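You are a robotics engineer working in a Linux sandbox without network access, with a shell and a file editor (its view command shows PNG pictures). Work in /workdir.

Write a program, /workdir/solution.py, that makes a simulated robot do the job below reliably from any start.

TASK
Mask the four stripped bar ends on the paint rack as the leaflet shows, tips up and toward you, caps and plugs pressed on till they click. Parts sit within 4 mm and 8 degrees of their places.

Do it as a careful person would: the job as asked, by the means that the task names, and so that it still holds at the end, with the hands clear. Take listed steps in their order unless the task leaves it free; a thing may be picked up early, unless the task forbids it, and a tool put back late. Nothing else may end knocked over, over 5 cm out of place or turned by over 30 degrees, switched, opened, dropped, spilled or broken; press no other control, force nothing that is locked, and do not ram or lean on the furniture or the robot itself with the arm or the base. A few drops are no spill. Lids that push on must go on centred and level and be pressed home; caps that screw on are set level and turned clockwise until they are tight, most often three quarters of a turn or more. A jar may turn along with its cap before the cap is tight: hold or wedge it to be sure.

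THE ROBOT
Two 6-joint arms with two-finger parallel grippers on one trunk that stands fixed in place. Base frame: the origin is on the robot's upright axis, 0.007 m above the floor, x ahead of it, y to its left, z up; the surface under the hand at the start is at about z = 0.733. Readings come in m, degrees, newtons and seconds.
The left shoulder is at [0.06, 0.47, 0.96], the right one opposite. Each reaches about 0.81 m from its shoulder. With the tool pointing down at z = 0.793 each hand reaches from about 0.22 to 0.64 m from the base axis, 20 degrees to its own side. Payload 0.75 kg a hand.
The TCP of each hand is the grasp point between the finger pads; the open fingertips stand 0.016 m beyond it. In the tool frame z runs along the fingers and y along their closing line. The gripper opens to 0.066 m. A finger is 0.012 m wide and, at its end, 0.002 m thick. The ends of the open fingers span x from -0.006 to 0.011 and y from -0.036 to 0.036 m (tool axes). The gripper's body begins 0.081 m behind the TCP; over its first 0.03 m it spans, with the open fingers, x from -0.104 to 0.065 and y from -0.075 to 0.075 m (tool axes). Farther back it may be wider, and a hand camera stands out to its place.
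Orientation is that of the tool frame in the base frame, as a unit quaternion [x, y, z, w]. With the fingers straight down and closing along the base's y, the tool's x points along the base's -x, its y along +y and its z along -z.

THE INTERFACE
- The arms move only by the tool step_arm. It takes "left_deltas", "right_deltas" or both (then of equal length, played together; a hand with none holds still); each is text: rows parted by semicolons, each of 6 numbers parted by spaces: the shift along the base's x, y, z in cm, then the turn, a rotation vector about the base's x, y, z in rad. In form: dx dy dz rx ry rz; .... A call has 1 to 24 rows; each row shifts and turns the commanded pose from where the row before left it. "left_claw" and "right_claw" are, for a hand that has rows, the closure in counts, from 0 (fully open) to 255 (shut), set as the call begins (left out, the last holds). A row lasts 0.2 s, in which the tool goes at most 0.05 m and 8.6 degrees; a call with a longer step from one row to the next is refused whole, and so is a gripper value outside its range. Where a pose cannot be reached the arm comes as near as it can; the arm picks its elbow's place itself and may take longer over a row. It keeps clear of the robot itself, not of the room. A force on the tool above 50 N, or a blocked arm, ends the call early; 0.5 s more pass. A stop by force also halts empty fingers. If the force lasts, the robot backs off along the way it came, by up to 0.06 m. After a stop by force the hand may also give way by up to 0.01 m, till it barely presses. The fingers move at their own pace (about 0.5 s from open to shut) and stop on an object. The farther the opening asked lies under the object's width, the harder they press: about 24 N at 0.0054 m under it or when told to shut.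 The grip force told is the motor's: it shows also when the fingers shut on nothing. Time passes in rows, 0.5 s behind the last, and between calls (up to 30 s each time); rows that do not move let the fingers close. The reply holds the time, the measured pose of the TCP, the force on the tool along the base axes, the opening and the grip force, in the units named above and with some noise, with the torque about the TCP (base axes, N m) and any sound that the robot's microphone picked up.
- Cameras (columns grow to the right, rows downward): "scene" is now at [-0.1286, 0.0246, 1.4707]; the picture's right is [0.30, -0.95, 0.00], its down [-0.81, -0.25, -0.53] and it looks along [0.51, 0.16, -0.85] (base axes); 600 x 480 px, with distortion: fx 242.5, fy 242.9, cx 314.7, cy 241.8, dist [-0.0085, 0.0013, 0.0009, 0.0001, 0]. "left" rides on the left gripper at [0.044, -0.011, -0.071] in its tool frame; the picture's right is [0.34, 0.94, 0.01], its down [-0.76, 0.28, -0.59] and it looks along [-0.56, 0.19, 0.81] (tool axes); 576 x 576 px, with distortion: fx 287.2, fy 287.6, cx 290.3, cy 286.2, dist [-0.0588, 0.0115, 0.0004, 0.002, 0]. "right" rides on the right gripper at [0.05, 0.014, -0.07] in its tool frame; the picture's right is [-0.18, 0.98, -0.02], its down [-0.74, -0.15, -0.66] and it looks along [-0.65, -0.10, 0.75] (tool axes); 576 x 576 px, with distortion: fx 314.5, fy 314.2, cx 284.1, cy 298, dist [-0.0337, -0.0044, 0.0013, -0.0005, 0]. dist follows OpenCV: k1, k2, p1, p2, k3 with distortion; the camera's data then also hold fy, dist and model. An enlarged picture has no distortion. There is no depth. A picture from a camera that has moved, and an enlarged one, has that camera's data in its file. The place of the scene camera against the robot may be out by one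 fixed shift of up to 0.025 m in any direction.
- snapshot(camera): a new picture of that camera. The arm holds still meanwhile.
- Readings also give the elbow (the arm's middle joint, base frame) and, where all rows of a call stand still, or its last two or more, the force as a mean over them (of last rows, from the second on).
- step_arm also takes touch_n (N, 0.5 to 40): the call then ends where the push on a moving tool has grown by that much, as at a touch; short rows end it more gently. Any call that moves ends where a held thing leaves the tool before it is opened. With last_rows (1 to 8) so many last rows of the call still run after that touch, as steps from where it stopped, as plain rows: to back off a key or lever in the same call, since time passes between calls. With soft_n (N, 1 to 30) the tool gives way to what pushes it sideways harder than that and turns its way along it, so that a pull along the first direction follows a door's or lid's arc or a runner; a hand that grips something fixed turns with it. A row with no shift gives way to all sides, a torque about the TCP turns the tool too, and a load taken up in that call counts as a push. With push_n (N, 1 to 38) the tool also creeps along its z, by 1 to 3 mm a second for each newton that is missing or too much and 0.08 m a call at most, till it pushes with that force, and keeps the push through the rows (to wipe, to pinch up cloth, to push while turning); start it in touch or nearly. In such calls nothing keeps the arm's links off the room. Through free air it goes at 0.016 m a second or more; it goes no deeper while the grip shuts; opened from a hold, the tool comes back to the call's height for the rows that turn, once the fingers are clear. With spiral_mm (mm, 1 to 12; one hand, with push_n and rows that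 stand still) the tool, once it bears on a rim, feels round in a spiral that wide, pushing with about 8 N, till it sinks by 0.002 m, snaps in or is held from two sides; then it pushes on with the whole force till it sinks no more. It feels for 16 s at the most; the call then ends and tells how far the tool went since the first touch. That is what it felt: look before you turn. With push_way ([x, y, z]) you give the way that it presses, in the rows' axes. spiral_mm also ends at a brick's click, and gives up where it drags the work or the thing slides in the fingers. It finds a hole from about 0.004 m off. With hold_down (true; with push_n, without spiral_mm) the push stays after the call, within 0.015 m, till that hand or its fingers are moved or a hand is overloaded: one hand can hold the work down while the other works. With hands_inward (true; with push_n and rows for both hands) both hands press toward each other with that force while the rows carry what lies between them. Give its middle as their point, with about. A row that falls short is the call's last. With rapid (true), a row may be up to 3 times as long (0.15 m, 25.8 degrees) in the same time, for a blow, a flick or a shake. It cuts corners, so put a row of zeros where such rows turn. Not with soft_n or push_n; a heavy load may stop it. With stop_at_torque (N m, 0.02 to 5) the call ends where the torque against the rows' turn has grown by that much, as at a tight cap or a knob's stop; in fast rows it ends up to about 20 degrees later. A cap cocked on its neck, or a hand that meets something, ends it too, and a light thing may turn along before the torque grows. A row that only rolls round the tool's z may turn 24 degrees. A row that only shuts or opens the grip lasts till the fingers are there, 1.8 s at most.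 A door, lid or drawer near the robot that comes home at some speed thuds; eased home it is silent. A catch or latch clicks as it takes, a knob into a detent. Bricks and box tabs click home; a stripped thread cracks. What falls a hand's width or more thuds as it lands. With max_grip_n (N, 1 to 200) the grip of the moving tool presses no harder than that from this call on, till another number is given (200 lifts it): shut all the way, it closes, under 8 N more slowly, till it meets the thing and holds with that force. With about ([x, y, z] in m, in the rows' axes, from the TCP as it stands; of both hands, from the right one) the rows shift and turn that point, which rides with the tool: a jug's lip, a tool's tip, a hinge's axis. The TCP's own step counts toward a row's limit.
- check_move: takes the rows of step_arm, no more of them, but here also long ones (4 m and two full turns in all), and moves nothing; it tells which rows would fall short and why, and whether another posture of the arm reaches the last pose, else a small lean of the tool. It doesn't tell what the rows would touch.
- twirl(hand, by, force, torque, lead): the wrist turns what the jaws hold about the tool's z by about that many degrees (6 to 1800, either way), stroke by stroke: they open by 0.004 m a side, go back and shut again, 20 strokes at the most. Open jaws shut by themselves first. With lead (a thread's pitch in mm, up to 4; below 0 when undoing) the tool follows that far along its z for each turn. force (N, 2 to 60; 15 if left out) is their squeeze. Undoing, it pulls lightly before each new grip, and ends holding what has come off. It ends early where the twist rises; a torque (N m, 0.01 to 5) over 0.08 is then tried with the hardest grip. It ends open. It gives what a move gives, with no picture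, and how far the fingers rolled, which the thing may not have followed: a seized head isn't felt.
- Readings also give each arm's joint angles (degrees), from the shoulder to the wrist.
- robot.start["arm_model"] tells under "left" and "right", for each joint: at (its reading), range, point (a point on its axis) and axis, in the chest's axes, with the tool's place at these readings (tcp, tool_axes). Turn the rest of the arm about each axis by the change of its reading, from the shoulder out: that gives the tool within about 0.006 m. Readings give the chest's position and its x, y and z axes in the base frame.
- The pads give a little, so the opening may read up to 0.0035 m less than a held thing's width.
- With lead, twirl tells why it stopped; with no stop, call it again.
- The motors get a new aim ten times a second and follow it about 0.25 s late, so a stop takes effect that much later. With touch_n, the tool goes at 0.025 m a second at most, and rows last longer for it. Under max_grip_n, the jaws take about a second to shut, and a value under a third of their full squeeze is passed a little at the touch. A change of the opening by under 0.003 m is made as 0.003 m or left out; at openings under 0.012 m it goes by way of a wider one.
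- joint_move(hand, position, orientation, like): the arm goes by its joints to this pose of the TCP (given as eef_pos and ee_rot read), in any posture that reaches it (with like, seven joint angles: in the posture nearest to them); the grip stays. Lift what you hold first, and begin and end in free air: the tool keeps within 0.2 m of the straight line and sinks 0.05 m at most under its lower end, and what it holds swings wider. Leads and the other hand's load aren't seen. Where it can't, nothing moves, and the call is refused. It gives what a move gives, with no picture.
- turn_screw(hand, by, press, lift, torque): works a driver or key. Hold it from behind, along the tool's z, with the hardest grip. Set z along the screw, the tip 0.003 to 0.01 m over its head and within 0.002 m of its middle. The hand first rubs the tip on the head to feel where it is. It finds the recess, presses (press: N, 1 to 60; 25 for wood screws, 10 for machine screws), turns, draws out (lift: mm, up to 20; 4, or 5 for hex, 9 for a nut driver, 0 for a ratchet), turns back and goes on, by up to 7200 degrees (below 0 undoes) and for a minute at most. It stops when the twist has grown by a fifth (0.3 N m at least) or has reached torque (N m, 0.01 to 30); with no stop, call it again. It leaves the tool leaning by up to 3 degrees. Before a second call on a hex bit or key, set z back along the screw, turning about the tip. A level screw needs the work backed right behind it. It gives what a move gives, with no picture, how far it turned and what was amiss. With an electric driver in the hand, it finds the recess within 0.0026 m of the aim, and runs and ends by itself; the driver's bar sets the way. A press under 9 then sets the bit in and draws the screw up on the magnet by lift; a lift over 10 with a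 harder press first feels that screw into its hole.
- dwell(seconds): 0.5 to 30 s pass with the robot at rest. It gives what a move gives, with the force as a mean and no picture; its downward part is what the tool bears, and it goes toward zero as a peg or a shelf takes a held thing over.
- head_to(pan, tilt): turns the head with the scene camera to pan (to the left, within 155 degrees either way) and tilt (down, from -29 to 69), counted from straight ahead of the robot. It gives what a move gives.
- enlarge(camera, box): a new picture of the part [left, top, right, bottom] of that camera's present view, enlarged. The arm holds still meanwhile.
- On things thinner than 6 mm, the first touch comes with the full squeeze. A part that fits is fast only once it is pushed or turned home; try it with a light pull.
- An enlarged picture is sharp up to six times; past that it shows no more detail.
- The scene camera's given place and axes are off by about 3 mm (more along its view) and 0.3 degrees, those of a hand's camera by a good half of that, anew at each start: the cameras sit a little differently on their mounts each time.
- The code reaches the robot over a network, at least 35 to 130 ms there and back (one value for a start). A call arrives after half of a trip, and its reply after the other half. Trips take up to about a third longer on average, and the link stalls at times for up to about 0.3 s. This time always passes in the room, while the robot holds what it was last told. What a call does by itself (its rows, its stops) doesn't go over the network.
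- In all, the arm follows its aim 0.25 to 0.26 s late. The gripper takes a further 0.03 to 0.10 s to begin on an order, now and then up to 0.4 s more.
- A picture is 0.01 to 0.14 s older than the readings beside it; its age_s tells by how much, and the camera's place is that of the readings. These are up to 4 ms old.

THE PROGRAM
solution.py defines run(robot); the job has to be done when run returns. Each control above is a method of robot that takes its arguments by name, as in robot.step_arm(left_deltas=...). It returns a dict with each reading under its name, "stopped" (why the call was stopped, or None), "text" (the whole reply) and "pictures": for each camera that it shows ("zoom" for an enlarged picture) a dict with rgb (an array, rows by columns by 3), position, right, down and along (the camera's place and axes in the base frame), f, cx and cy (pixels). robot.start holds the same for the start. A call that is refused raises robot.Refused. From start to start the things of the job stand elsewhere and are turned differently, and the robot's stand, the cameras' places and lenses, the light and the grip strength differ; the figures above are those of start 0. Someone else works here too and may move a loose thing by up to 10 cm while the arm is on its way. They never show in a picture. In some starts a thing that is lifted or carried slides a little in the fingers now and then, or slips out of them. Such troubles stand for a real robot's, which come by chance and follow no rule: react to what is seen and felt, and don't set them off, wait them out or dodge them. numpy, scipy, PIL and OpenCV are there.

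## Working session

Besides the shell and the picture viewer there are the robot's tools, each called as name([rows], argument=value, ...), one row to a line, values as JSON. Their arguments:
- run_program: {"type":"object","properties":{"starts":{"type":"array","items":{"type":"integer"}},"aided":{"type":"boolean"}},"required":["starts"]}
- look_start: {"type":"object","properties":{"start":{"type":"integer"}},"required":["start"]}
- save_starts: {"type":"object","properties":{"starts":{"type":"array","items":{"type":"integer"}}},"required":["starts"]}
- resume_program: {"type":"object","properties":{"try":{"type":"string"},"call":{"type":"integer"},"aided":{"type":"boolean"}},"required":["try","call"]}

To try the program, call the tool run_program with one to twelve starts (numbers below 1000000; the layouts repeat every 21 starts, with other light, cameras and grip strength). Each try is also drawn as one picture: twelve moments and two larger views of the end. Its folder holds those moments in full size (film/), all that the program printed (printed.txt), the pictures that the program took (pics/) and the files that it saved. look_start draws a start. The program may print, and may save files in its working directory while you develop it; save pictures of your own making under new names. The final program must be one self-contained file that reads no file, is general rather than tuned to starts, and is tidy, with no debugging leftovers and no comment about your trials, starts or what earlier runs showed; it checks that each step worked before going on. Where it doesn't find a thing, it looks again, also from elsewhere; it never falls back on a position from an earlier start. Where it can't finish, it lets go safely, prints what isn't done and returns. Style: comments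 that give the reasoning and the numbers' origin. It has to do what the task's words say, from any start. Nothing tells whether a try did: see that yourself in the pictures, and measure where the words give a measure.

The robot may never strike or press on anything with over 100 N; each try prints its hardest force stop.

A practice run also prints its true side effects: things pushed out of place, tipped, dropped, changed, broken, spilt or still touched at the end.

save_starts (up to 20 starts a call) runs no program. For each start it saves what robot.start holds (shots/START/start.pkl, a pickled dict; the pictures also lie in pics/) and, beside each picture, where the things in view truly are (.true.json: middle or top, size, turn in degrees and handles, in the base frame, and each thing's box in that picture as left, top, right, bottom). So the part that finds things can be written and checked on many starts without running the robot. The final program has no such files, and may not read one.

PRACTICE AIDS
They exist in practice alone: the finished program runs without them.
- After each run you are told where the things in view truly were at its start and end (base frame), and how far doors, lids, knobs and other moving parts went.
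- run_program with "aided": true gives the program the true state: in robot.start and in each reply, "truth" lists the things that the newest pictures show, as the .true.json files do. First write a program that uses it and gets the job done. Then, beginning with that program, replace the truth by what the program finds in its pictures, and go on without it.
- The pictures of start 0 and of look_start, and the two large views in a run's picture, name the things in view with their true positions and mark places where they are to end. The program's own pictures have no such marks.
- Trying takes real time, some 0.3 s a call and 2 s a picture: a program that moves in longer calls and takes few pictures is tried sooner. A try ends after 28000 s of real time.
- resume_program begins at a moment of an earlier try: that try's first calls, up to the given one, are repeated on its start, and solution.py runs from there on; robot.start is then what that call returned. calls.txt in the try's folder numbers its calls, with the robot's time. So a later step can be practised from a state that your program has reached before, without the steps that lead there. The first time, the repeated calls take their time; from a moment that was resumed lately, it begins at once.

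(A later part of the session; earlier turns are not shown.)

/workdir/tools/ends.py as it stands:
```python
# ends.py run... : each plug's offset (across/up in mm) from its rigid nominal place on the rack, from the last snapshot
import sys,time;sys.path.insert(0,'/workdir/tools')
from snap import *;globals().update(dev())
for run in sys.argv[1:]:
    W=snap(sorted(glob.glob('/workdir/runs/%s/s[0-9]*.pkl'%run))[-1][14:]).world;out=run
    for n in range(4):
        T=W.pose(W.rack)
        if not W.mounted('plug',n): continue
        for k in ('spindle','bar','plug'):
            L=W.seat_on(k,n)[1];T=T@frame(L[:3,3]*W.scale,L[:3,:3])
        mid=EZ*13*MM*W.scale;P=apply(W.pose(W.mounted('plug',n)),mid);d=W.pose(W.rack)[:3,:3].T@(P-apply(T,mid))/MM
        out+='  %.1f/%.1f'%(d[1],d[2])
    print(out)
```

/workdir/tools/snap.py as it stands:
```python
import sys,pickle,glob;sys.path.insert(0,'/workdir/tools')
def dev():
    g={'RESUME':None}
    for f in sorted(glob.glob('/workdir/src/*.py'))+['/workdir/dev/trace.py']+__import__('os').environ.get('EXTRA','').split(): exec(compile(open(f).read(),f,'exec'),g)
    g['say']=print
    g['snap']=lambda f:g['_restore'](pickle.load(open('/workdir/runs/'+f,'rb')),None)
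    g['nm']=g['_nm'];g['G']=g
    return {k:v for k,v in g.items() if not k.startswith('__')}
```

```bash
cd /workdir; export OMP_NUM_THREADS=1; ls -d runs/049_*; timeout 300 python -u tools/ends.py $(cd runs; ls -d 049_*)
```

```text
runs/049_start1000
runs/049_start1001
runs/049_start1002
runs/049_start1003
runs/049_start1004
runs/049_start1005
runs/049_start1006
runs/049_start1007
runs/049_start1008
runs/049_start1009
runs/049_start1010
runs/049_start1011
049_start1000  1.0/-3.5  0.4/-3.0  -0.2/-3.5  -0.0/-3.5
049_start1001  -0.3/-3.6  -1.3/-5.4  0.4/-3.2  3.3/-3.4
049_start1002  0.6/-3.7  -0.5/-3.7  -1.4/-3.7  -5.4/-3.7
049_start1003  0.8/-3.6  1.7/-4.0  1.8/-5.0  1.0/-2.8
049_start1004  1.2/-3.7  -0.5/-2.9  0.4/-3.3  0.2/-3.5
049_start1005  -0.1/-4.2  -1.1/-4.4  0.3/-4.5  -0.0/-4.6
049_start1006  3.1/-3.8  -1.6/-4.2  1.0/-3.9  -0.0/-4.0
049_start1007  0.5/-3.7  2.0/-3.4  -1.0/-4.0  0.5/-3.9
049_start1008  -0.9/-5.3  0.2/-3.4  0.3/-2.8  0.1/-3.5
049_start1009  -0.5/-4.2  2.0/-4.1  -1.0/-3.6  -0.9/-4.0
049_start1010  -0.7/-3.3  -1.9/-3.5  1.9/-3.0  0.4/-3.0
049_start1011  -0.6/-3.4  0.3/-3.2  3.9/-5.3  0.1/-3.1
```

```bash
cd /workdir; wc -l src/*.py; cat tools/ends.py; cat tools/log.sh; cat tools/build.py
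```

```text
   134 src/a_base.py
   171 src/b_shape.py
    83 src/c_robot.py
   185 src/d_picture.py
   404 src/e_world.py
   361 src/f_search.py
   551 src/g_plan.py
   241 src/h_arm.py
   647 src/i_job.py
  2777 total
# ends.py run... : each plug's offset (across/up in mm) from its rigid nominal place on the rack, from the last snapshot
import sys,time;sys.path.insert(0,'/workdir/tools')
from snap import *;globals().update(dev())
for run in sys.argv[1:]:
    W=snap(sorted(glob.glob('/workdir/runs/%s/s[0-9]*.pkl'%run))[-1][14:]).world;out=run
    for n in range(4):
        T=W.pose(W.rack)
        if not W.mounted('plug',n): continue
        for k in ('spindle','bar','plug'):
            L=W.seat_on(k,n)[1];T=T@frame(L[:3,3]*W.scale,L[:3,:3])
        mid=EZ*13*MM*W.scale;P=apply(W.pose(W.mounted('plug',n)),mid);d=W.pose(W.rack)[:3,:3].T@(P-apply(T,mid))/MM
        out+='  %.1f/%.1f'%(d[1],d[2])
    print(out)
#!/bin/bash
# log.sh run [from] [to] [width]
grep -v '^  File\|^    [a-zA-Z~^]\|^   *[~^]' /workdir/runs/$1/say.txt | awk -v a=${2:-0} -v b=${3:-99999} '($1+0>=a && $1+0<=b) || $1!~/^[0-9]/' | sed 's/  */ /g;s/\[ /[/g;s/ \]/]/g' | cut -c1-${4:-170}
import sys,glob
# build.py final | dev [snapshot.pkl|-] [experiment.py]
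s=''.join(open(f).read() for f in sorted(glob.glob('/workdir/src/*.py')));a=sys.argv[1:]+['-','-']
if a[0]!='final':
    s+=open('/workdir/dev/trace.py').read()+'RESUME=%r\n'%(None if a[1]=='-' else '/workdir/'+a[1])
    if a[2:] and a[2]!='-': s+=open(a[2]).read()
compile(s,'s','exec');open('/workdir/solution.py','w').write(s);print(s.count('\n'),'lines')
```

```bash
cd /workdir; python tools/build.py final; cat src/i_job.py
```

```text
2777 lines
# ---------------------------------------------------------------- the job

# How far under its width the grip is told to close on each kind, in mm. 3 mm gives about 6 N,
# which leaves the thin cap round; 8 mm gives the full force.
SQUEEZE = {"spindle": 8, "collar": 3.8, "bar": 8, "cap": 3, "plug": 8}
PATIENCE = {"spindle": 4, "collar": 2, "bar": 4, "cap": 2, "plug": 1}  # how often a stall is met with more force


def leaning(side, x, y, z, azimuth=0, lean=0):
    """A tool pose given for the right arm (m, degrees), mirrored for the left one."""
    mirror = -1 if side == "left" else 1
    return frame([x, mirror * y, z], rot(EZ * mirror * azimuth * DEG) @ rot(EY * (180 - lean) * DEG))


def same_spin(kind, pose, like):
    """A part's pose with the spin of `like`, if the part is round."""
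    return pose if kind == "bar" else spun(pose, like)


class Job:
    def __init__(self, robot):
        self.robot = robot
        self.world = World(robot.start)
        self.arms = {side: Arm(robot, self.world, side) for side in SIDES}
        self.wide = self.clutter = self.schedule = None
        self.tries = Counter()  # goes at mending each mounted part
        self.setbacks = 0       # mishaps since a part last went on
        self.snap_force = {}    # what each cap has clicked at

    # ---- getting about

    def travel(self, arm, tool, opening=None):
        """Take a hand, with what it holds, over everything to a pose in free air."""
        world, goal = self.world, arm.joints_for(tool, 0)
        if self.clutter is None:  # nothing is known yet, but the hands start well over the table
            return arm.follow(eased([arm.q] + joint_line(arm.q, goal))[1:])
        hand = [finger_points(opening or arm.opening), body_points(world, arm.side)]
        hand += [world.skin(thing.shape, inverse(arm.tool) @ world.pose(thing))[::7]
                 for thing in world.known() if thing.hand == arm.side]
        room = Room(world, self.clutter)
        for _ in range(3):
            with suppress(FellShort):  # this can happen where the wrist is straight; from there it goes on well
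                return arm.follow(route(room, arm.side, arm.q, goal, np.vstack(hand)), opening=opening)
        raise Mishap("the %s arm doesn't get there" % arm.side)

    def park(self, *sides):
        """Over its own shoulder's line a hand is out of the scene camera's view and the other's way."""
        for side in sides:
            tool = leaning(side, .3, -.45, self.world.table + .31)
            if np.linalg.norm(self.arms[side].tool[:3, 3] - tool[:3, 3]) > .04:
                self.travel(self.arms[side], tool)

    # ---- looking

    def overview(self):
        """The whole work area from the scene camera, put together from six enlarged parts."""
        self.park(*SIDES)
        corners = np.array([(x, y, self.world.table) for x in (.2, .84) for y in (-.56, .56)])
        pixels = self.wide.project(apply(inverse(self.wide.told), corners))
        low, high = np.maximum(pixels.min(0), 0), np.minimum(pixels.max(0), self.wide.size)
        tile = self.wide.size * ((high - low) / (2.85, 1.9) / self.wide.size).max()
        boxes = [np.r_[u, v, u + tile[0], v + tile[1]] for v in (low[1], high[1] - tile[1])
                 for u in np.linspace(low[0], high[0] - tile[0], 3)]
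        picture = Picture("scene", stitched([
            self.robot.enlarge(camera="scene", box=[int(edge) for edge in box])["pictures"]["zoom"] for box in boxes]))
        self.world.prepare(picture)
        return picture

    def get_to_know(self):
        """Find the things, then learn where the hands truly are."""
        world = self.world
        self.park(*SIDES)
        self.robot.head_to(pan=(0, 9, -9)[self.setbacks % 3], tilt=50)
        self.wide = Picture("scene", self.robot.snapshot(camera="scene")["pictures"]["scene"])
        picture = self.overview()
        find_upright(world, picture)
        if len(world.known()) < len(world.things) / 2:
            raise Mishap("most of the parts don't show")
        self.clutter = Clutter(world, picture)
        for arm in self.arms.values():
            self.calibrate(arm)
        if len(world.known()) < len(world.things):
            # A part that wasn't found is one of the patches of clutter that are under 5 cm wide.
            picture = self.take_stock(cv2.morphologyEx(self.clutter.bare, cv2.MORPH_CLOSE, np.ones((13, 13))))
        self.clutter = Clutter(world, picture)
        self.schedule = Schedule(world, self.clutter)

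    def viewpoints(self, side):
        """Tool poses in free air from which a hand's camera looks over the table."""
        room = Room(self.world, self.clutter)
        grid = product((.28, .36, .44, .52), (-.42, -.3, -.18, -.06, .06), self.world.table + np.array([.17, .25]),
                       (-60, 10, 80, 140), (0, 22))
        tools = [leaning(side, *entry) for entry in grid]
        return [tool for tool in tools
                if posture_cost(arm_joints(side, tool)) < 1.5 and room.hand_cost(side, tool, WIDEST, -.03 * EZ) < .1]

    def calibrate(self, arm):
        """Learn an arm's joint offsets from the four views that tell the most."""
        world, useful = self.world, 0
        views = [(tool, world.preview(arm.side, arm_joints(arm.side, tool))) for tool in self.viewpoints(arm.side)]
        for _ in range(10):
            # A bearing is good to about 2 mrad.
            gains = [np.linalg.slogdet(np.eye(len(H)) + H @ world.P @ H.T / .002 ** 2)[1] * (len(H) >= 8) for _, H in views]
            self.travel(arm, views.pop(np.argmax(gains))[0])
            useful += world.recognise(arm.picture())
            if useful == 4:
                return self.park(arm.side)
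        raise Mishap("the %s hand's camera doesn't show the parts" % arm.side)

    def look(self, arm, *bodies, but=()):
        """Look closely at some (kind, pose) and learn from what shows; returns the picture and the sightings."""
        picture = arm.picture(np.vstack([self.world.skin(SHAPES[kind], pose)[::10] for kind, pose in bodies]))
        return picture, self.world.observe(picture, [thing for thing in self.world.known() if thing not in but])

    def sees(self, arm, thing):
        """Look closely at a part; returns whether it shows about where it was."""
        self.world.loosen(thing.slot, spread([.7, .7, 0], [0, 0, .5]))
        picture, seen = self.look(arm, (thing.kind, self.world.pose(thing)))
        if thing in seen and thing.kind == "cap" and thing.seat is None:
            find_flipped(self.world, picture, thing)
        return thing in seen

    def look_at_held(self, arm, thing, *bodies, but=()):
        """See how a part sits in the fingers, where it may have slid or swung."""
        world = self.world
        held = inverse(arm.tool) @ world.pose(thing)
        to_origin = lever(held[:3, 3] - PAD)
        world.loosen(thing.slot, to_origin @ spread([.6, .1, .6], [.4, 1.2, .4]) @ to_origin.T)
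        picture, seen = self.look(arm, (thing.kind, world.pose(thing)), *bodies, but=[thing, *but])
        poses = [arm.tool @ frame(PAD + EZ * slid * MM, rot(EY * swing * DEG)) @ frame(-PAD) @ held
                 for slid in (-4, 0, 4) for swing in range(-44, 45, 4)]
        near = world.match(picture, [thing]).get(thing)
        wide = world.sight(picture, thing, poses, 8 * MM, floor=.36)
        if wide and (not near or wide.merit > 1.2 * near.merit):
            world.put_in_hand(thing, arm.side, inverse(arm.tool) @ world.from_picture(picture, wide.pose), spread(3, 4))
            near = wide
        if not near or not world.absorb(picture, {thing: near}):
            raise Mishap("the %s doesn't show in the hand" % thing.kind)
        return picture

    def look_at_seat(self, arm, thing, number):
        """See a held part and its seat in one picture; returns the seat, and what `aim` does for it."""
        world, kind = self.world, thing.kind
        bars = [world.mounted("bar", number)] if kind == "plug" else []
        picture = self.look_at_held(arm, thing, (kind, world.seat(kind, number) @ frame(EZ * TRAVEL[kind] * MM / 3)), but=bars)
        if not all(find_swung(world, picture, bar, 10) for bar in bars):
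            raise Mishap("a bar end's mouth doesn't show where it was")
        seat = world.seat(kind, number)
        home, point = self.aim(arm, thing, seat)
        if not np.isfinite(posture_cost(arm.joints_for(home, arm.q[3]), spare=0)):
            raise Mishap("the %s has turned too far in the fingers" % kind)
        return seat, home, point

    def inspect(self, arm, thing):
        """Look whether a part that was left on its seat is all the way on."""
        world, kind, number = self.world, thing.kind, thing.seat
        bars = [world.mounted("bar", number)] if kind == "plug" else []
        world.jostle(number)
        seat = world.seat(kind, number)
        picture, _ = self.look(arm, (kind, seat), (kind, seat @ frame(EZ * TRAVEL[kind] * MM)), but=[thing, *bars])
        if bars and find_swung(world, picture, thing, 20):
            world.observe(picture, bars)
        if not any(find_on_seat(world, picture, thing, number, swing) for swing in (6, 40)):
            raise Mishap("the %s doesn't show on its seat" % kind)

    def look_at_swing(self, arm, thing):
        """See how far a mounted bar end, or its plug, has swung round."""
        world = self.world
        bar, plug = (world.mounted(kind, thing.seat) for kind in ("bar", "plug"))
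        picture, _ = self.look(arm, (thing.kind, world.pose(thing)), but=[bar, plug])
        # From above, the bare tube mirrors the table, and its edges are faint.
        if not (plug and find_swung(world, picture, plug, 20) or find_swung(world, picture, bar, 20, floor=.3)):
            raise Mishap("a mounted %s doesn't show where it was" % thing.kind)

    def take_stock(self, bare=None):
        """Look over the whole table for what has moved or gone missing; returns the picture."""
        world, bare = self.world, self.clutter.bare if bare is None else bare
        picture = self.overview()
        for bar in world.known("bar"):
            if bar.seat is not None and not find_swung(world, picture, bar, 30):
                find_swung(world, picture, bar, 180)
        seen = world.observe(picture, world.known())
        for kind in (*ORDER[::-1], "holder"):  # from the top down, as each part hides those under it
            for thing in world.known(kind):
                if thing not in seen and not world.is_covered(thing) and world.in_view(picture, thing):
                    world.lose(thing)
            if kind in ORDER and world.missing(kind):
                world.prepare(picture)
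                find_mounted(world, picture, kind)
        world.prepare(picture)
        find_missing(world, picture, bare, .6)
        self.search_by_hand(bare)
        return picture

    def search_by_hand(self, bare):
        """What the scene camera can't see may show to a hand, most likely near where it last was.

        Each view takes in what the others left out, and makes do with a poorer fit.
        """
        world = self.world
        lost = [thing.last_place for thing in world.things if not thing.known]
        if not lost:
            return
        ground = np.array(list(product(np.arange(.22, .75, .03), np.arange(-.5, .51, .03), [world.table])))
        views, unseen = [], 1 + 30 * np.exp(-cKDTree(lost).query(ground[:, :2])[0] / .07)
        for side in SIDES:
            for tool in self.viewpoints(side):
                camera = tool @ world.mounts[side]
                places, steep = apply(inverse(camera), ground), unit(camera[:3, 3] - ground)[:, 2]
                views.append((side, tool, (abs(places[:, :2]).max(1) < .85 * places[:, 2]) * (steep > .6) * steep))
        for floor in np.linspace(.58, .5, 10):
            side, tool, shown = views.pop(np.argmax([view[2] @ unseen for view in views]))
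            unseen *= 1 - .8 * shown
            self.park(*set(SIDES) - {side})
            self.travel(self.arms[side], tool, WIDEST)
            picture = self.arms[side].picture()
            world.observe(picture, world.known())
            find_missing(world, picture, bare, floor)
            if len(world.known()) == len(world.things):
                return
        raise Mishap("a %s is nowhere to be seen" % next(thing.kind for thing in world.things if not thing.known))

    # ---- handling

    def approach(self, arm, thing, carry, way=way_up):
        """Hover over a part and look at it; returns the exact tool pose for the carry and the way back from it."""
        world, tool = self.world, carry.start @ inverse(carry.held)
        way = way(tool) if callable(way) else way
        self.park(*set(SIDES) - {arm.side})
        arm.parted = carry.opening
        self.travel(arm, shifted(tool, way), arm.parted)
        if thing.seat is not None and thing.kind in ("bar", "plug"):
            self.look_at_swing(arm, thing)
        elif thing.seat is not None:
            if world.is_cocked(thing, 5) and thing.kind == "cap" or not self.sees(arm, thing):
                self.inspect(arm, thing)
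        else:
            if not self.sees(arm, thing):
                world.lose(thing)
            if not thing.known or np.linalg.norm((world.pose(thing) - carry.start)[:3, 3]) > 6 * MM:
                raise Mishap("the %s isn't where it was" % thing.kind)
        return same_spin(thing.kind, world.pose(thing), carry.start) @ inverse(carry.held), way

    def descend(self, arm, tool, way):
        if arm.correction(shifted(tool, way), PAD, unit(way), 3 * MM, .02)[0] > 1:
            arm.line(shifted(tool, .8 * way))
        arm.line(shifted(tool, unit(way) * MM), 8 * MM)
        if not arm.settle(tool, across=1 * MM, along=1 * MM):
            arm.back_off(shifted(tool, way))
            raise Mishap("the fingers met something on their way down")

    def let_go(self, arm, way):
        arm.relax()
        arm.grip(arm.parted)
        arm.line(shifted(arm.tool, way))

    def pick(self, arm, thing, carry):
        world, kind = self.world, thing.kind
        width = WIDTH[kind] * world.scale * MM
        tool, way = self.approach(arm, thing, carry)
        self.descend(arm, tool, way)
        arm.grip(width - SQUEEZE[kind] * MM, gently=SQUEEZE[kind] < 5)
        if not (arm.holds and -4.5 * MM < arm.opening - width < 2 * MM):  # the pads give by up to 3.5 mm
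            self.let_go(arm, way)
            raise Mishap("the fingers missed the %s" % kind)
        held = inverse(arm.tool) @ tool @ carry.held
        turn = rot(EY * twist_between(carry.held, held)[4])
        slid = (apply(held @ inverse(carry.held), PAD) - PAD) * [1, 0, 1]
        held = frame(PAD + slid, turn) @ frame(-PAD) @ carry.held
        to_origin = lever(held[:3, 3] - PAD)
        world.put_in_hand(thing, arm.side, held, to_origin @ spread([.5, .4, .5], [1, 1.5, 1]) @ to_origin.T)
        arm.line(shifted(arm.tool, way))
        self.look_at_held(arm, thing)
< truncated lines 275-352 >
...h a held plug that has entered its tube on till it clicks.

        A push along its axis would bear the tip down, and the bar end's ring would prise the cap off.
        So the tip is raised by 3.5 mm, to the middle of its play, and pushed nearly level.
        """
        world, home = self.world, shifted(home, EZ * 3.5 * MM)
        snaps = world.snaps[world.at_pin]
        self.slide(arm, home, point, axis, TRAVEL["plug"] * world.scale * MM, MM, 0)
        if world.snaps[world.at_pin] == snaps:
            arm.bear_on(arm.correction(home, point, axis, MM, MM)[1], -unit(axis * [1, 1, .4]), point,
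                        (1.5, 3, 4.5, 6, 8, 10, 12, 15, 18))

    def slide_on(self, arm, thing, number, home, point, axis):
        """Slide a part that is lined up onto its seat; returns whether it is on.

        A part that catches on the rim turns in the fingers, or pushes a bar end aside, while the
        hand goes on as if all were well. So unless it clicks, a picture has to show it entered.
        """
        world, kind, snaps = self.world, thing.kind, self.world.snaps[number]
        travel, end = TRAVEL[kind] * world.scale * MM, let_go_at(world, kind)
        halts = {"bar": [travel - 9 * MM, end], "plug": [travel - 4 * MM]}.get(kind, [end])
        for halt in halts:
            if not self.slide(arm, home, point, axis, travel, halt, PATIENCE[kind]):
                return False
            if kind == "plug":
                self.push_in(arm, home, point, axis)
            # A click with the hand far from home comes from a cap that was prised up and has dropped back.
            if world.snaps[number] > snaps and (apply(arm.tool, point) - apply(home, point)) @ axis < travel / 2:
                return True
            world.jostle(number)
            seat, home, point = self.look_at_seat(arm, thing, number)
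            place = inverse(seat) @ world.pose(thing)
            aside, depth = np.hypot(*place[:2, 3]), travel - place[2, 3]
            cocked = kind == "bar" and depth < 10 * MM and angle_between(place[:3, 2], EZ) > 5 * DEG
            if cocked or aside > 3.5 * MM or depth < .4 * (travel - halts[0]) - MM * (kind == "collar"):
                return False
        if kind == "collar":  # let go more than about 1.3 mm off centre, it cocks and hangs
            arm.settle(shifted(home, axis * end), point, axis, .6 * MM, 1.3 * MM, tries=10)
        return True

    def mount(self, arm, thing, carry, number):
        world, kind = self.world, thing.kind
        way = way_off(world, kind, carry.end)
        self.bring(arm, thing, carry, way)
        world.at_pin = number
        for _ in range(5):
            there, home, point, axis = self.line_up(arm, thing, number)
            try:
                if there and self.slide_on(arm, thing, number, home, point, axis):
                    break
            except Mishap:
                if not arm.holds:
                    self.let_go(arm, way)
                    raise
            arm.relax()
            arm.back_off(shifted(home, way - axis * 8 * MM))
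            world.jostle(number)
        else:
            raise Mishap("the %s doesn't go on" % kind)
        world.put_on_seat(thing, number, spun(world.seat(kind, number), world.pose(thing)))
        self.let_go(arm, way - axis * let_go_at(world, kind))
        self.inspect(arm, thing)

    def get_at(self, thing, carry, way):
        """Hover over a mounted part; returns the arm, its exact tool pose at the part, and the way back."""
        if not carry.side:
            raise Mishap("no hand can get at a mounted %s" % thing.kind)
        arm, self.world.at_pin = self.arms[carry.side], thing.seat
        return arm, *self.approach(arm, thing, carry, way)

    def take_hold(self, thing, squeeze):
        """Close the fingers on a mounted part, to so many mm under its width; returns what get_at does."""
        planner, room = self.schedule.planners[thing.kind], self.schedule.room([thing])
        way = self.world.seat("plug", thing.seat)[:3, 2] * .03 if thing.kind == "plug" else way_up
        arm, tool, way = self.get_at(thing, planner.carry(planner.stations(room, self.world.pose(thing), way)), way)
        self.descend(arm, tool, way)
        arm.grip((WIDTH[thing.kind] * self.world.scale - squeeze) * MM, gently=squeeze < 5)
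        return arm, tool, way

    def press(self, thing):
        """Press a cap or collar down with the fingertips. A grip would squash it.

        A collar that hangs is cocked, and only jams harder under an even push. It drops once its
        high side is brought down.
        """
        world, kind, number, tip = self.world, thing.kind, thing.seat, TIP_CORNERS[1]
        first, last, uphill = press_stroke(world, thing)
        planner, axis = Planner(world, kind, presses(kind, world.scale)), first[:3, 2]
        proud = world.proud(thing)
        way = way_off(world, kind, first) - axis * (proud - 5 * MM)
        stations = planner.stations(self.schedule.room([thing]), shifted(last, axis * 2 * MM), way)
        for station in stations:
            station.favour(last[:3, 3], uphill)
        carry = planner.carry(stations)
        arm = self.get_at(thing, carry, way)[0]
        if abs(world.proud(thing) - proud) > 3 * MM:
            return  # it has slid meanwhile, and where it is now there may be no room for these fingertips
        if kind == "cap" and self.tries[thing] == 1 and world.is_cocked(thing, 10):
            return  # this second view bears out that it has to be put on anew
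        tool, goal = (spun(pose, carry.start) @ inverse(carry.held) for pose in press_stroke(world, thing)[:2])
        arm.line(shifted(tool, axis * 4 * MM), 8 * MM)
        if arm.settle(shifted(tool, axis * 2.5 * MM), tip, axis, (1.5 if kind == "cap" else .8) * MM, 2 * MM):
            stroke = tool[:3, 3] - goal[:3, 3]
            self.slide(arm, goal, tip, unit(stroke), np.linalg.norm(stroke), 0, 3 if kind == "collar" else 0)
            if kind == "cap" and world.clicks_owed(number) > 0:
                self.snap_on(arm, thing, goal, axis)
        arm.relax()
        arm.line(shifted(goal, way))
        self.inspect(arm, thing)

    def snap_on(self, arm, cap, goal, axis):
        """Bear on a cap till it clicks. One that has clicked before won't need much more than it did then."""
        tip, snaps = TIP_CORNERS[1], self.world.snaps[cap.seat]
        forces = range(3, min(self.snap_force.get(cap, 27), 27) + 7, 3)
        force = arm.bear_on(arm.correction(goal, tip, axis, MM, MM)[1], -axis, tip, forces)
        if self.world.snaps[cap.seat] > snaps:
            self.snap_force[cap] = max(force, self.snap_force.get(cap, 12))

    def remount(self, thing):
        """Lift off a cap or collar that is too cocked to be pressed, and put it on anew; False if no hand can."""
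        planner, room, number = self.schedule.planners[thing.kind], self.schedule.room([thing]), thing.seat
        carry = planner.carry(planner.stations(room, self.world.pose(thing)), planner.seat_stations(room, number))
        if carry.side:
            self.pick(self.arms[carry.side], thing, carry)
            self.mount(self.arms[carry.side], thing, carry, number)
        return bool(carry.side)

    def reseat(self, thing):
        """Take a mounted spindle, bar end or plug again and guide it home."""
        world, kind, number = self.world, thing.kind, thing.seat
        axis = world.seat(kind, number)[:3, 2]
        arm, tool, way = self.take_hold(thing, 3 if kind == "bar" else SQUEEZE[kind])
        pose, proud = world.pose(thing), max(world.proud(thing), 0)
        home = spun(world.seat(kind, number), pose) @ inverse(pose) @ tool
        arm.line(shifted(home, axis * proud), 4 * MM, strain=STILL)
        if kind == "plug":
            self.push_in(arm, home, PAD, axis)
        else:
            self.slide(arm, home, apply(inverse(tool), pose[:3, 3]), axis, proud, 0, PATIENCE[kind])
        self.let_go(arm, way)
        self.inspect(arm, thing)

    def square(self, bar):
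        """Turn a mounted bar end square to the rack, between fingers that are too loose to lever it.

        It is taken by its plug if it has one: there the fingers' play makes the smallest angle.
        """
        world, plug = self.world, self.world.mounted("plug", bar.seat)
        handle = plug if plug and plug.home else bar
        arm, tool, way = self.take_hold(handle, -.5)
        pose, angle = world.pose(handle), -world.skew(bar)
        world.swing(bar.seat, angle)
        ahead = world.pose(bar)[:3, 1] * np.sign(angle)
        play = max(arm.opening - WIDTH[handle.kind] * world.scale * MM, 0) / 2
        goal = shifted(world.pose(handle) @ inverse(pose) @ tool, ahead * play)
        arm.line(goal, 4 * MM)
        arm.settle(goal, PAD, ahead, 2.5 * MM, .4 * MM, tries=4)
        self.let_go(arm, way)
        self.look_at_swing(arm, handle)

    # ---- the whole

    def needs_press(self, thing):
        """Whether a part is on its seat but not home. A cap that has popped may need it anew."""
        world, number = self.world, thing.seat
        if number is None or thing.kind not in CLICKING or not thing.home:
            return number is not None and not thing.home
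        plugged = world.mounted("plug", number)
        suspect = thing.kind == "plug" or world.pops[number] or not plugged
        return suspect and world.clicks_owed(number) > 0 and self.tries[thing, world.pops[number]] < (2 if plugged else 4)

    def is_askew(self, thing, degrees):
        return thing.kind == "bar" and thing.seat is not None and abs(self.world.skew(thing)) > degrees * DEG

    def mend(self, thing, degrees):
        """Have another go at a mounted part that isn't home, or off square by over so many degrees.

        Returns False if it needs none, or has had enough of them.
        """
        world, turns = self.world, self.tries[thing, "turns"]
        if self.needs_press(thing) and self.tries[thing] < 8:
            self.tries.update([thing, (thing, world.pops[thing.seat])])
            limit = 10 if thing.kind == "cap" else 15 if self.tries[thing] == 5 else 40
            if thing.kind not in PRESSED_TOP:
                self.reseat(thing)
            elif not (self.tries[thing] > (thing.kind == "cap") and world.is_cocked(thing, limit) and self.remount(thing)):
                self.press(thing)
        elif self.is_askew(thing, max(degrees, .5 + .25 * turns)) and turns < 8:
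            self.tries[thing, "turns"] += 1
            self.square(thing)
        else:
            return False
        return True

    def move_next(self, kind):
        thing, carry, number = self.schedule.next_carry(kind)
        self.tries[thing, "moves"] += 1
        if self.tries[thing, "moves"] > 14:
            raise Mishap("a %s can't be brought to its place" % thing.kind)
        if not carry.side:
            return self.sweep(thing)
        arm = self.arms[carry.side]
        try:
            self.pick(arm, thing, carry)
            if number is None:
                self.set_down(arm, thing, carry)
            else:
                self.mount(arm, thing, carry, number)
                self.setbacks = 0
        except Mishap:
            self.schedule.planners[thing.kind].shun(carry)
            raise

    def next_step(self):
        """Do the first thing that is still to be done; False if there is none."""
        world = self.world
        for kind in ORDER:
            if any(self.mend(thing, 6) for thing in world.known(kind)):
                return True
            if world.open_seats(kind):
                self.move_next(kind)
                return True
            if kind != ORDER[-1] and not self.tries[kind]:  # each finished step is looked over once
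                self.tries[kind] += 1
                self.take_stock()
                return True
        self.take_stock()
        # Each stack leans in its play, which takes most of a plug's 4 mm. Half a degree off square is 1 mm more, across.
        return any(world.open_seats(kind) for kind in ORDER) or any(self.mend(thing, .5) for thing in world.known())

    def put_away(self, arm, thing):
        """Set a held part down on a free spot: upright if the hand can, else as it is held."""
        world, kind, pose = self.world, thing.kind, self.world.pose(thing)
        ways = Ways((inverse(arm.tool) @ pose)[None], np.zeros(1), [arm.parted])
        planner, room = Planner(world, kind, ways, [arm.side]), self.schedule.room(done=ORDER)
        for poses in (upright_poses(kind), *halfway_poses(world, thing), lying(world, kind, EZ * 4 * MM, -pose[2, :3], 45)):
            carry = planner.to_table(room, poses)
            if carry.side:
                return self.set_down(arm, thing, carry)
        raise Mishap("there is no place to set the %s down" % kind)

    def free_hands(self):
        world = self.world
        for arm in self.arms.values():
            arm.relax()
            thing = world.held(arm.side)
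            if thing and arm.holds:
                self.put_away(arm, thing)
            elif thing:
                world.lose(thing)
            # Broken off at a part, the fingers may still grip it, reach under it or be wedged on it.
            if arm.asked < arm.parted or world.squeeze[arm.side] > 5:
                arm.grip(max(arm.parted, arm.opening + 8 * MM))

    def undone(self):
        """What is still amiss, in words."""
        world = self.world
        faults = ["no %s on pin %d" % (kind, number + 1) for kind in ORDER for number in world.open_seats(kind)]
        faults += ["the %s on pin %d is out of place" % (thing.kind, thing.seat + 1) for thing in world.known()
                   if thing.seat is not None and (not thing.home or self.is_askew(thing, 4))]
        return faults + ["a click is missing on pin %d" % (number + 1) for number in range(4) if world.clicks_owed(number) > 0]

    def work(self):
        """Go through the job. After each mishap, free the hands, see how things stand and go on from there."""
        for _ in range(40):
            try:
                if self.schedule:
                    self.free_hands()
                    self.take_stock()
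                else:
                    self.get_to_know()
                while self.next_step():
                    pass
                return
            except (Mishap, self.robot.Refused) as mishap:
                print("Setback:", mishap)
                self.setbacks += 1
                if self.setbacks > 7:
                    return

    def finish(self):
        for _ in range(3):
            with suppress(Mishap, self.robot.Refused):
                self.free_hands()
                self.park(*SIDES)
                break
        faults = self.undone()
        print("Not done: " + "; ".join(faults) if faults else "All four bar ends are masked.")


def run(robot):
    cv2.setNumThreads(1)
    job = Job(robot)
    try:
        job.work()
    finally:
        job.finish()
```

```bash
cd /workdir; export OMP_NUM_THREADS=1; grep -n -i "square\|skew" runs/049_start1002/say.txt | sed 's/  */ /g' | cut -c1-200 | tail -40; cat runs/049_start1002/printed.txt | tail
```

```text
54: 58 115.6 inspect spindle2 proud -0.8 home True owed 0 skew []
85: 92 164.7 inspect spindle3 proud -0.1 home True owed 0 skew []
117: 118 206.1 inspect spindle0 proud 0.1 home True owed 0 skew []
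159: 159 260.7 inspect spindle1 proud -0.1 home True owed 0 skew []
197: 189 303.6 inspect collar1 proud 0.5 home True owed 0 skew []
230: 210 343.1 inspect collar2 proud 0.7 home True owed 0 skew []
262: 235 377.4 inspect collar3 proud 0.9 home True owed 0 skew []
295: 265 426.6 inspect collar0 proud 0.5 home True owed 0 skew []
335: 308 486.6 inspect bar2 proud 3.5 home True owed 0 skew [-1.7]
372: 341 540.4 inspect bar0 proud 1.1 home True owed 0 skew [-0.5]
407: 373 584.0 inspect bar3 proud 1.4 home True owed 0 skew [0.4]
444: 402 627.9 inspect bar1 proud 1.3 home True owed 0 skew [0.2]
484: 438 677.9 inspect cap1 proud 0.5 home True owed 1 skew [1.9]
496: 447 689.2 inspect cap1 proud 0.3 home True owed 0 skew [2.2]
539: 488 752.2 inspect cap2 proud 0.8 home True owed 1 skew [-0.9]
551: 497 763.4 inspect cap2 proud -0.4 home True owed 0 skew [0.0]
583: 521 804.8 inspect cap3 proud 0.9 home True owed 1 skew [1.1]
595: 536 823.3 inspect cap3 proud -0.2 home True owed 0 skew [1.2]
626: 560 863.1 inspect cap0 proud 0.9 home True owed 1 skew [-1.9]
639: 573 886.5 inspect cap0 proud 0.3 home True owed 0 skew [-2.1]
683: 604 928.8 inspect plug1 proud 0.4 home True owed 0 skew [-1.0]
718: 633 973.1 inspect plug3 proud 0.2 home True owed 0 skew [1.6]
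754: 663 1019.2 inspect plug0 proud -0.1 home True owed 0 skew [1.7]
790: 693 1068.8 inspect plug2 proud 0.1 home True owed 0 skew [-0.2]
802: 703 1086.7 square bar2
826: 725 1129.2 square bar3
848: 747 1161.3 square bar0
871: 766 1190.9 square bar1
All four bar ends are masked.
```

```bash
cd /workdir; export OMP_NUM_THREADS=1; tools/log.sh 049_start1002 685 999 220
```

```text
 685 1060.6 slide 2.6/1.8 -1.3/3.1*
 689 1064.6 !! None ['heard: snap']
 690 1065.8 bear_on -0.8/3.0:6N -2.0/1.7:12N -2.3/1.7:16N -3.3/0.9:19N -1.0/0.9:2N
 691 1066.8 grip 30.6 F [-4.8 8.8 -2.8] w 30.2/0.1
 692 1068.8 line [0.4189 0.0649 0.8575] [0.4 -1.2 -1.2] [0.3 0. -0.] F [6.7 -9.8 -5.7] w 30.2/0.1
 693 1068.8 see left plug1:94/1 wob [0.2 0.3 0.] [-0.1 -0. -0.]
 693 1068.8 sight plug2 q 0.88 #9/18 [0.1 -0.7 0.4] [-0.2 0.4 0.7]
 693 1068.8 see left bar1:88/0 wob [0.2 0.3 -0.] [-0.1 -0. -0.]
 693 1068.8 sight plug2 q 0.87 #0/73 [-0. -0. 0.] [-0. 0. -0.5]
 693 1068.8 inspect plug2 proud 0.1 home True owed 0 skew [-0.2]
 693 1068.8 take_stock
 693 1068.8 overview
 695 1077.4 travel left [0.3 0.45 1.05] [1.4 0.1 3.4] [0.2 0. -0.1] q [-5. -22. 113. 0. 89. -5.] cpu 0.0
 701 1077.4 sight bar2 q 0.75 #12/26 [-0.8 -0.4 0.1] [-1.5 0.3 0.1]
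 701 1077.4 sight bar3 q 0.68 #12/26 [-0.4 0.3 -0.4] [-1.1 0.5 -0.3]
 701 1077.4 sight bar0 q 0.78 #13/26 [1.1 -0.5 -0.3] [-1.3 -0.5 -0.]
 701 1077.4 sight bar1 q 0.85 #12/26 [-1.4 0.2 -0.3] [-0.8 0.6 -0.]
 701 1077.4 see scene cap0:77/0 cap2:78/0 cap3:75/0 bar2:73/0 bar1:83/1 cap1:72/0 bar0:77/1 plug2:61/1 plug1:57/2 plug3:67/0 plug0:74/1 bar3:71/1 rack2:82/2 collar2:79/1 collar0:78/1 collar3:81/1 spindle3:62/1 collar1:80
 701 1077.4 search_by_hand ..
 702 1086.7 travel right [0.28 -0.06 0.99] [0.1 1.3 -1.8] [-0.2 0.3 -0.] q [62. 22. 73. 0. 85. 52.] cpu 0.0
 703 1086.7 see right plug3:68/5 plug1:67/4 plug0:55/1 wob [0. -0.2 -0.2] [-0. -0. 0.]
 703 1086.7 square bar2
 704 1094.5 travel right [0.3 -0.45 1.05] [1.6 -2.5 2.5] [0.3 -0.2 -0.1] q [4. -22. 114. 0. 88. 4.] cpu 0.0
 706 1105.0 travel left [0.423 0.009 0.853] [-2. -0.4 -3.3] [0. -0. 0.2] q [-65. 46. 71. 51. 58. 83.] cpu 0.1
 707 1105.0 see left wob [0.1 0.2 0.] [-0. -0. -0.]
 707 1105.0 sight plug1 q 0.94 #8/18 [-0.3 -0.1 -0.1] [-0.2 0.2 -0.7]
 708 1106.8 line [0.4274 0.0098 0.8492] [0.3 -1.1 0.3] [-0.2 -0.2 -0.2] F [-7.9 12.7 3.5] w 30.2/0.1
 709 1108.8 line [0.4456 0.0117 0.8353] [0.7 0.5 0.] [0.1 -0.1 0.1] F [-9. 17. 3.4] w 30.2/0.1
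 709 1108.8 settle 0 [-0.1 0.4 0.6] [0.1 -0.1 0.1] q [-63. 49. 68. 52. 56. 85.]
 710 1110.0 grip 21.2 F [-8.4 14.5 3.] w 22.4/0.0
 711 1111.6 line [0.4467 0.0087 0.8346] [-0.2 1.4 -1.] [0.1 0.1 -0.1] F [-7.5 18.2 2.4] w 22.4/0.1
 714 1115.2 settle 3 [0.4 -0.3 -0.7] [-0.5 -0.3 -0.] q [-63. 50. 66. 52. 57. 84.]
 715 1116.7 grip 30.6 F [2.8 -4.2 1.5] w 30.4/0.1
 716 1118.7 line [0.4234 0.0059 0.8521] [-0.3 -1.6 0.1] [0.6 0.1 -0.5] F [9.7 -17.8 -6.7] w 30.4/0.0
 717 1118.7 see left wob [0. 0.2 -0.] [-0. -0. -0.]
 717 1118.7 sight plug1 q 0.93 #8/18 [0.3 0.9 -0.2] [-0.5 0.2 -0.7]
 717 1118.7 take_stock
 717 1118.7 overview
 719 1129.2 travel left [0.3 0.45 1.05] [-0.3 0.7 3.3] [0.2 -0.2 0.] q [-5. -23. 114. 0. 89. -5.] cpu 0.1
 725 1129.2 sight bar2 q 0.72 #13/26 [0.2 -0. 1.3] [0.4 0.7 -0.]
 725 1129.2 sight bar3 q 0.69 #12/26 [-0.2 0.3 -0.3] [0.4 0.1 -0.1]
 725 1129.2 sight bar0 q 0.75 #12/26 [-0.4 -0.2 1.8] [-0.5 0.9 -0.1]
 725 1129.2 sight bar1 q 0.83 #12/26 [-1.2 0.1 -1.5] [-0. 0.1 -0.]
 725 1129.2 see scene cap0:79/0 cap2:78/0 cap3:75/0 cap1:70/0 bar1:82/1 bar2:72/1 bar0:74/1 plug2:62/1 plug1:56/0 plug3:66/0 plug0:73/0 bar3:71/0 rack2:80/3 collar2:78/1 collar3:76/0 collar0:72/1 spindle3:67/22 holder3:5
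 725 1129.2 search_by_hand ..
 725 1129.2 square bar3
 727 1139.1 travel right [0.438 -0.113 0.856] [-1.9 0.6 -1.8] [-0.1 0.2 0.1] q [58. 31. 111. 79. -43. -44.] cpu 0.1
 728 1139.1 see right collar0:59/2 bar0:87/1 cap1:76/0 cap3:67/5 spindle0:86/0 wob [0.2 0.1 0.3] [0.1 -0. 0.]
 728 1139.1 sight plug0 q 0.92 #8/18 [-0.7 -0.2 -0.4] [0.2 -0.3 -0.8]
 729 1141.6 line [0.4613 -0.1091 0.8385] [-0.1 -0.5 -2.7] [-0.1 0.1 0.1] F [-9. -10.2 5.8] w 31.0/0.1
 731 1144.0 settle 2 [0.2 0.1 -0.4] [0.2 -0.5 0.1] q [56. 35. 107. 75. -42. -42.]
 732 1145.7 grip 21.2 F [-3.3 -6.8 3.] w 20.5/1.2
 733 1147.5 line [0.4616 -0.1048 0.8379] [0.6 1.4 2.1] [0. -0.4 -0.1] F [-6.2 -13.2 5.6] w 20.5/1.2
 737 1152.4 settle 4 [0.7 0.5 1.] [0.1 -0. -0.3] q [57. 36. 104. 81. -43. -46.]
 738 1153.7 grip 30.6 F [-0.1 0.8 1.7] w 30.6/0.1
 739 1155.7 line [0.439 -0.1075 0.8574] [0.8 0.2 0.5] [0.3 -0.1 -0.] F [8.7 12. -8.7] w 30.6/0.2
 740 1155.7 see right bar0:95/2 cap1:75/0 spindle0:89/0 cap3:71/4 wob [0.1 0. 0.2] [0.1 -0. 0.]
 740 1155.7 sight plug0 q 0.92 #8/18 [-0.1 -0.4 -0.1] [0.2 0. -0.7]
 740 1155.7 take_stock
 740 1155.7 overview
 741 1161.3 travel right [0.3 -0.45 1.05] [2.1 -1.1 2.9] [0.1 -0.5 0.2] q [4. -22. 114. -0. 88. 4.] cpu 0.0
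 747 1161.3 sight bar2 q 0.76 #13/26 [0.8 -0. -0.8] [0.1 -0.6 0.1]
 747 1161.3 sight bar3 q 0.67 #13/26 [0.4 -0. -0.2] [0.3 0.2 0.4]
 747 1161.3 sight bar0 q 0.76 #13/26 [1.1 -0.3 0.5] [-0.3 -0.1 0.1]
 747 1161.3 sight bar1 q 0.72 #13/26 [0.5 0.1 -2.4] [0.2 0.6 0.1]
 747 1161.3 see scene cap0:80/0 cap2:77/1 cap3:74/0 cap1:74/0 bar1:78/41 bar2:73/1 bar0:76/1 plug1:56/0 plug3:66/0 plug2:62/1 plug0:74/0 rack2:82/2 bar3:66/0 collar2:78/0 collar3:79/0 collar0:67/1 spindle3:59/0 holder3:4
 747 1161.3 search_by_hand ..
 747 1161.3 square bar0
 749 1170.6 travel right [0.43 -0.055 0.852] [-1.3 -0.6 -2.4] [0.1 -0.2 -0.] q [60. 34. 93. -63. 39. -82.] cpu 0.0
 750 1170.6 see right wob [0. 0. 0.] [0. -0. 0.]
 750 1170.6 sight plug3 q 0.92 #8/18 [-0.3 -0.4 -0.1] [0.3 0. -0.7]
 751 1172.3 line [0.4344 -0.0535 0.8486] [-0.3 0. -0.2] [0.1 0.1 -0.] F [-8.2 -14.2 3.] w 30.6/0.0
 752 1174.4 line [0.4526 -0.0509 0.8347] [-0.6 -0.1 -0.1] [-0.1 -0.1 -0.] F [-9.5 -13.9 5.1] w 30.6/0.0
 753 1175.6 settle 1 [0.1 0.5 0.7] [0.3 -0.1 0.3] q [58. 39. 88. -62. 38. -84.]
 754 1176.8 grip 21.2 F [-4. -7.8 1.7] w 22.6/0.1
 755 1178.4 line [0.4529 -0.0465 0.834] [0.2 -0.2 -0.8] [0.2 -0. -0.] F [-8.6 -15.9 4.5] w 22.6/0.1
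 755 1178.4 settle 0 [0.2 -0.2 -0.8] [0.2 -0. -0.] q [58. 40. 86. -61. 40. -84.]
 756 1180.2 grip 30.6 F [-0.7 -3.6 0.1] w 30.6/0.2
 757 1182.4 line [0.4296 -0.0509 0.8515] [-0.2 1.7 -0.2] [0.1 0.3 0.] F [10.4 16.2 -8.3] w 30.6/0.0
 758 1182.4 see right wob [-0.1 0. -0.] [0. 0. 0.]
 758 1182.4 sight plug3 q 0.92 #8/18 [0. 0.3 0.] [0.1 -0.1 -0.7]
 758 1182.4 take_stock
 758 1182.4 overview
 760 1190.9 travel right [0.3 -0.45 1.05] [2.3 -1.7 4.2] [0. 0.3 0.5] q [4. -22. 113. 0. 89. 4.] cpu 0.0
 766 1190.9 sight bar2 q 0.75 #13/26 [0.8 0. -0.9] [0.1 -0.7 0.1]
 766 1190.9 sight bar3 q 0.70 #13/26 [0. -0. -0.1] [-0.4 -0.3 -0.2]
 766 1190.9 sight bar0 q 0.77 #12/26 [0.8 -0.2 -0.3] [0.4 -0.5 0.5]
 766 1190.9 sight bar1 q 0.84 #12/26 [-1.7 0. -1.2] [-0.2 -1.1 -0.1]
 766 1190.9 see scene cap2:79/0 cap0:79/0 cap3:75/0 cap1:73/0 bar1:79/3 bar0:72/1 bar2:71/2 plug2:64/1 plug1:56/0 plug0:74/0 plug3:64/0 rack2:81/2 bar3:67/0 collar2:78/0 collar3:78/0 collar0:68/2 spindle3:59/1 holder3:45
 766 1190.9 search_by_hand ..
 766 1190.9 square bar1
 768 1201.7 travel left [0.417 0.065 0.851] [0.2 0.5 -4.8] [0.1 -0.1 -0.1] q [-63. 37. 89. 59. 51. 74.] cpu 0.1
 769 1201.7 see left wob [0.1 0.1 -0.] [-0. -0. -0.]
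 769 1201.7 sight plug2 q 0.92 #8/18 [-0.1 -0.2 0.9] [-0.6 -0.7 -0.7]
 770 1203.5 line [0.4212 0.0654 0.8486] [-0.3 -0.8 0.8] [-0.1 -0.1 0.] F [-7.2 11.2 2.7] w 30.4/0.2
 771 1205.5 line [0.4396 0.0674 0.8349] [-0.6 -1.6 0.7] [0.1 0. -0.1] F [-9.2 13.7 4.2] w 30.4/0.0
 772 1206.7 settle 1 [-0. 0.3 0.3] [-0.1 0.5 0.4] q [-60. 40. 86. 57. 50. 77.]
 773 1208.4 grip 21.2 F [-1.4 0.2 2.1] w 20.5/0.6
 774 1210.2 line [0.4409 0.0615 0.8337] [0.7 0.2 0.8] [-0.2 0. -0.4] F [-7.6 14.9 3.8] w 20.5/1.0
 774 1210.2 settle 0 [0.7 0.2 0.8] [-0.2 0. -0.4] q [-61. 42. 83. 57. 52. 76.]
 775 1211.4 grip 30.6 F [-7.1 15.1 2.5] w 30.6/0.1
 776 1213.6 line [0.4178 0.0593 0.8514] [1.4 0.6 1.3] [-0.3 -0.1 -0.2] F [9.5 -14.4 -6.4] w 30.6/0.0
 777 1213.6 see left bar2:87/2 wob [0.3 0.1 0.1] [-0. -0. -0.]
 777 1213.6 sight plug2 q 0.93 #8/18 [-0.5 -0.4 0.3] [-0.2 -0.5 -0.7]
 777 1213.6 take_stock
 777 1213.6 overview
 779 1223.1 travel left [0.3 0.45 1.05] [0.1 0.1 2.5] [-0.1 -0.3 -0.4] q [-5. -23. 114. -0. 88. -4.] cpu 0.1
 785 1223.1 sight bar2 q 0.72 #13/26 [-0.5 0. 0.9] [0.1 0.6 -0.1]
 785 1223.1 sight bar3 q 0.68 #13/26 [-0.2 0.1 -0.2] [0.3 -0. 0.]
 785 1223.1 sight bar0 q 0.78 #12/26 [-0.2 -0. 0.6] [0.2 0.4 0.]
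 785 1223.1 sight bar1 q 0.83 #12/26 [-0.8 0. -0.3] [0.3 0.1 0.2]
 785 1223.1 see scene plug2:59/1 cap0:80/0 cap2:80/0 cap3:77/0 cap1:74/1 bar1:85/0 bar0:77/3 bar2:72/1 plug3:67/0 plug1:57/0 plug0:73/0 bar3:68/0 rack2:80/2 collar0:64/2 collar3:75/0 collar2:75/0 holder3:44/11 spindle3:4
 785 1223.1 search_by_hand ..
 785 1223.1 free_hands
 785 1223.1 END cpu 72 real 1113
```

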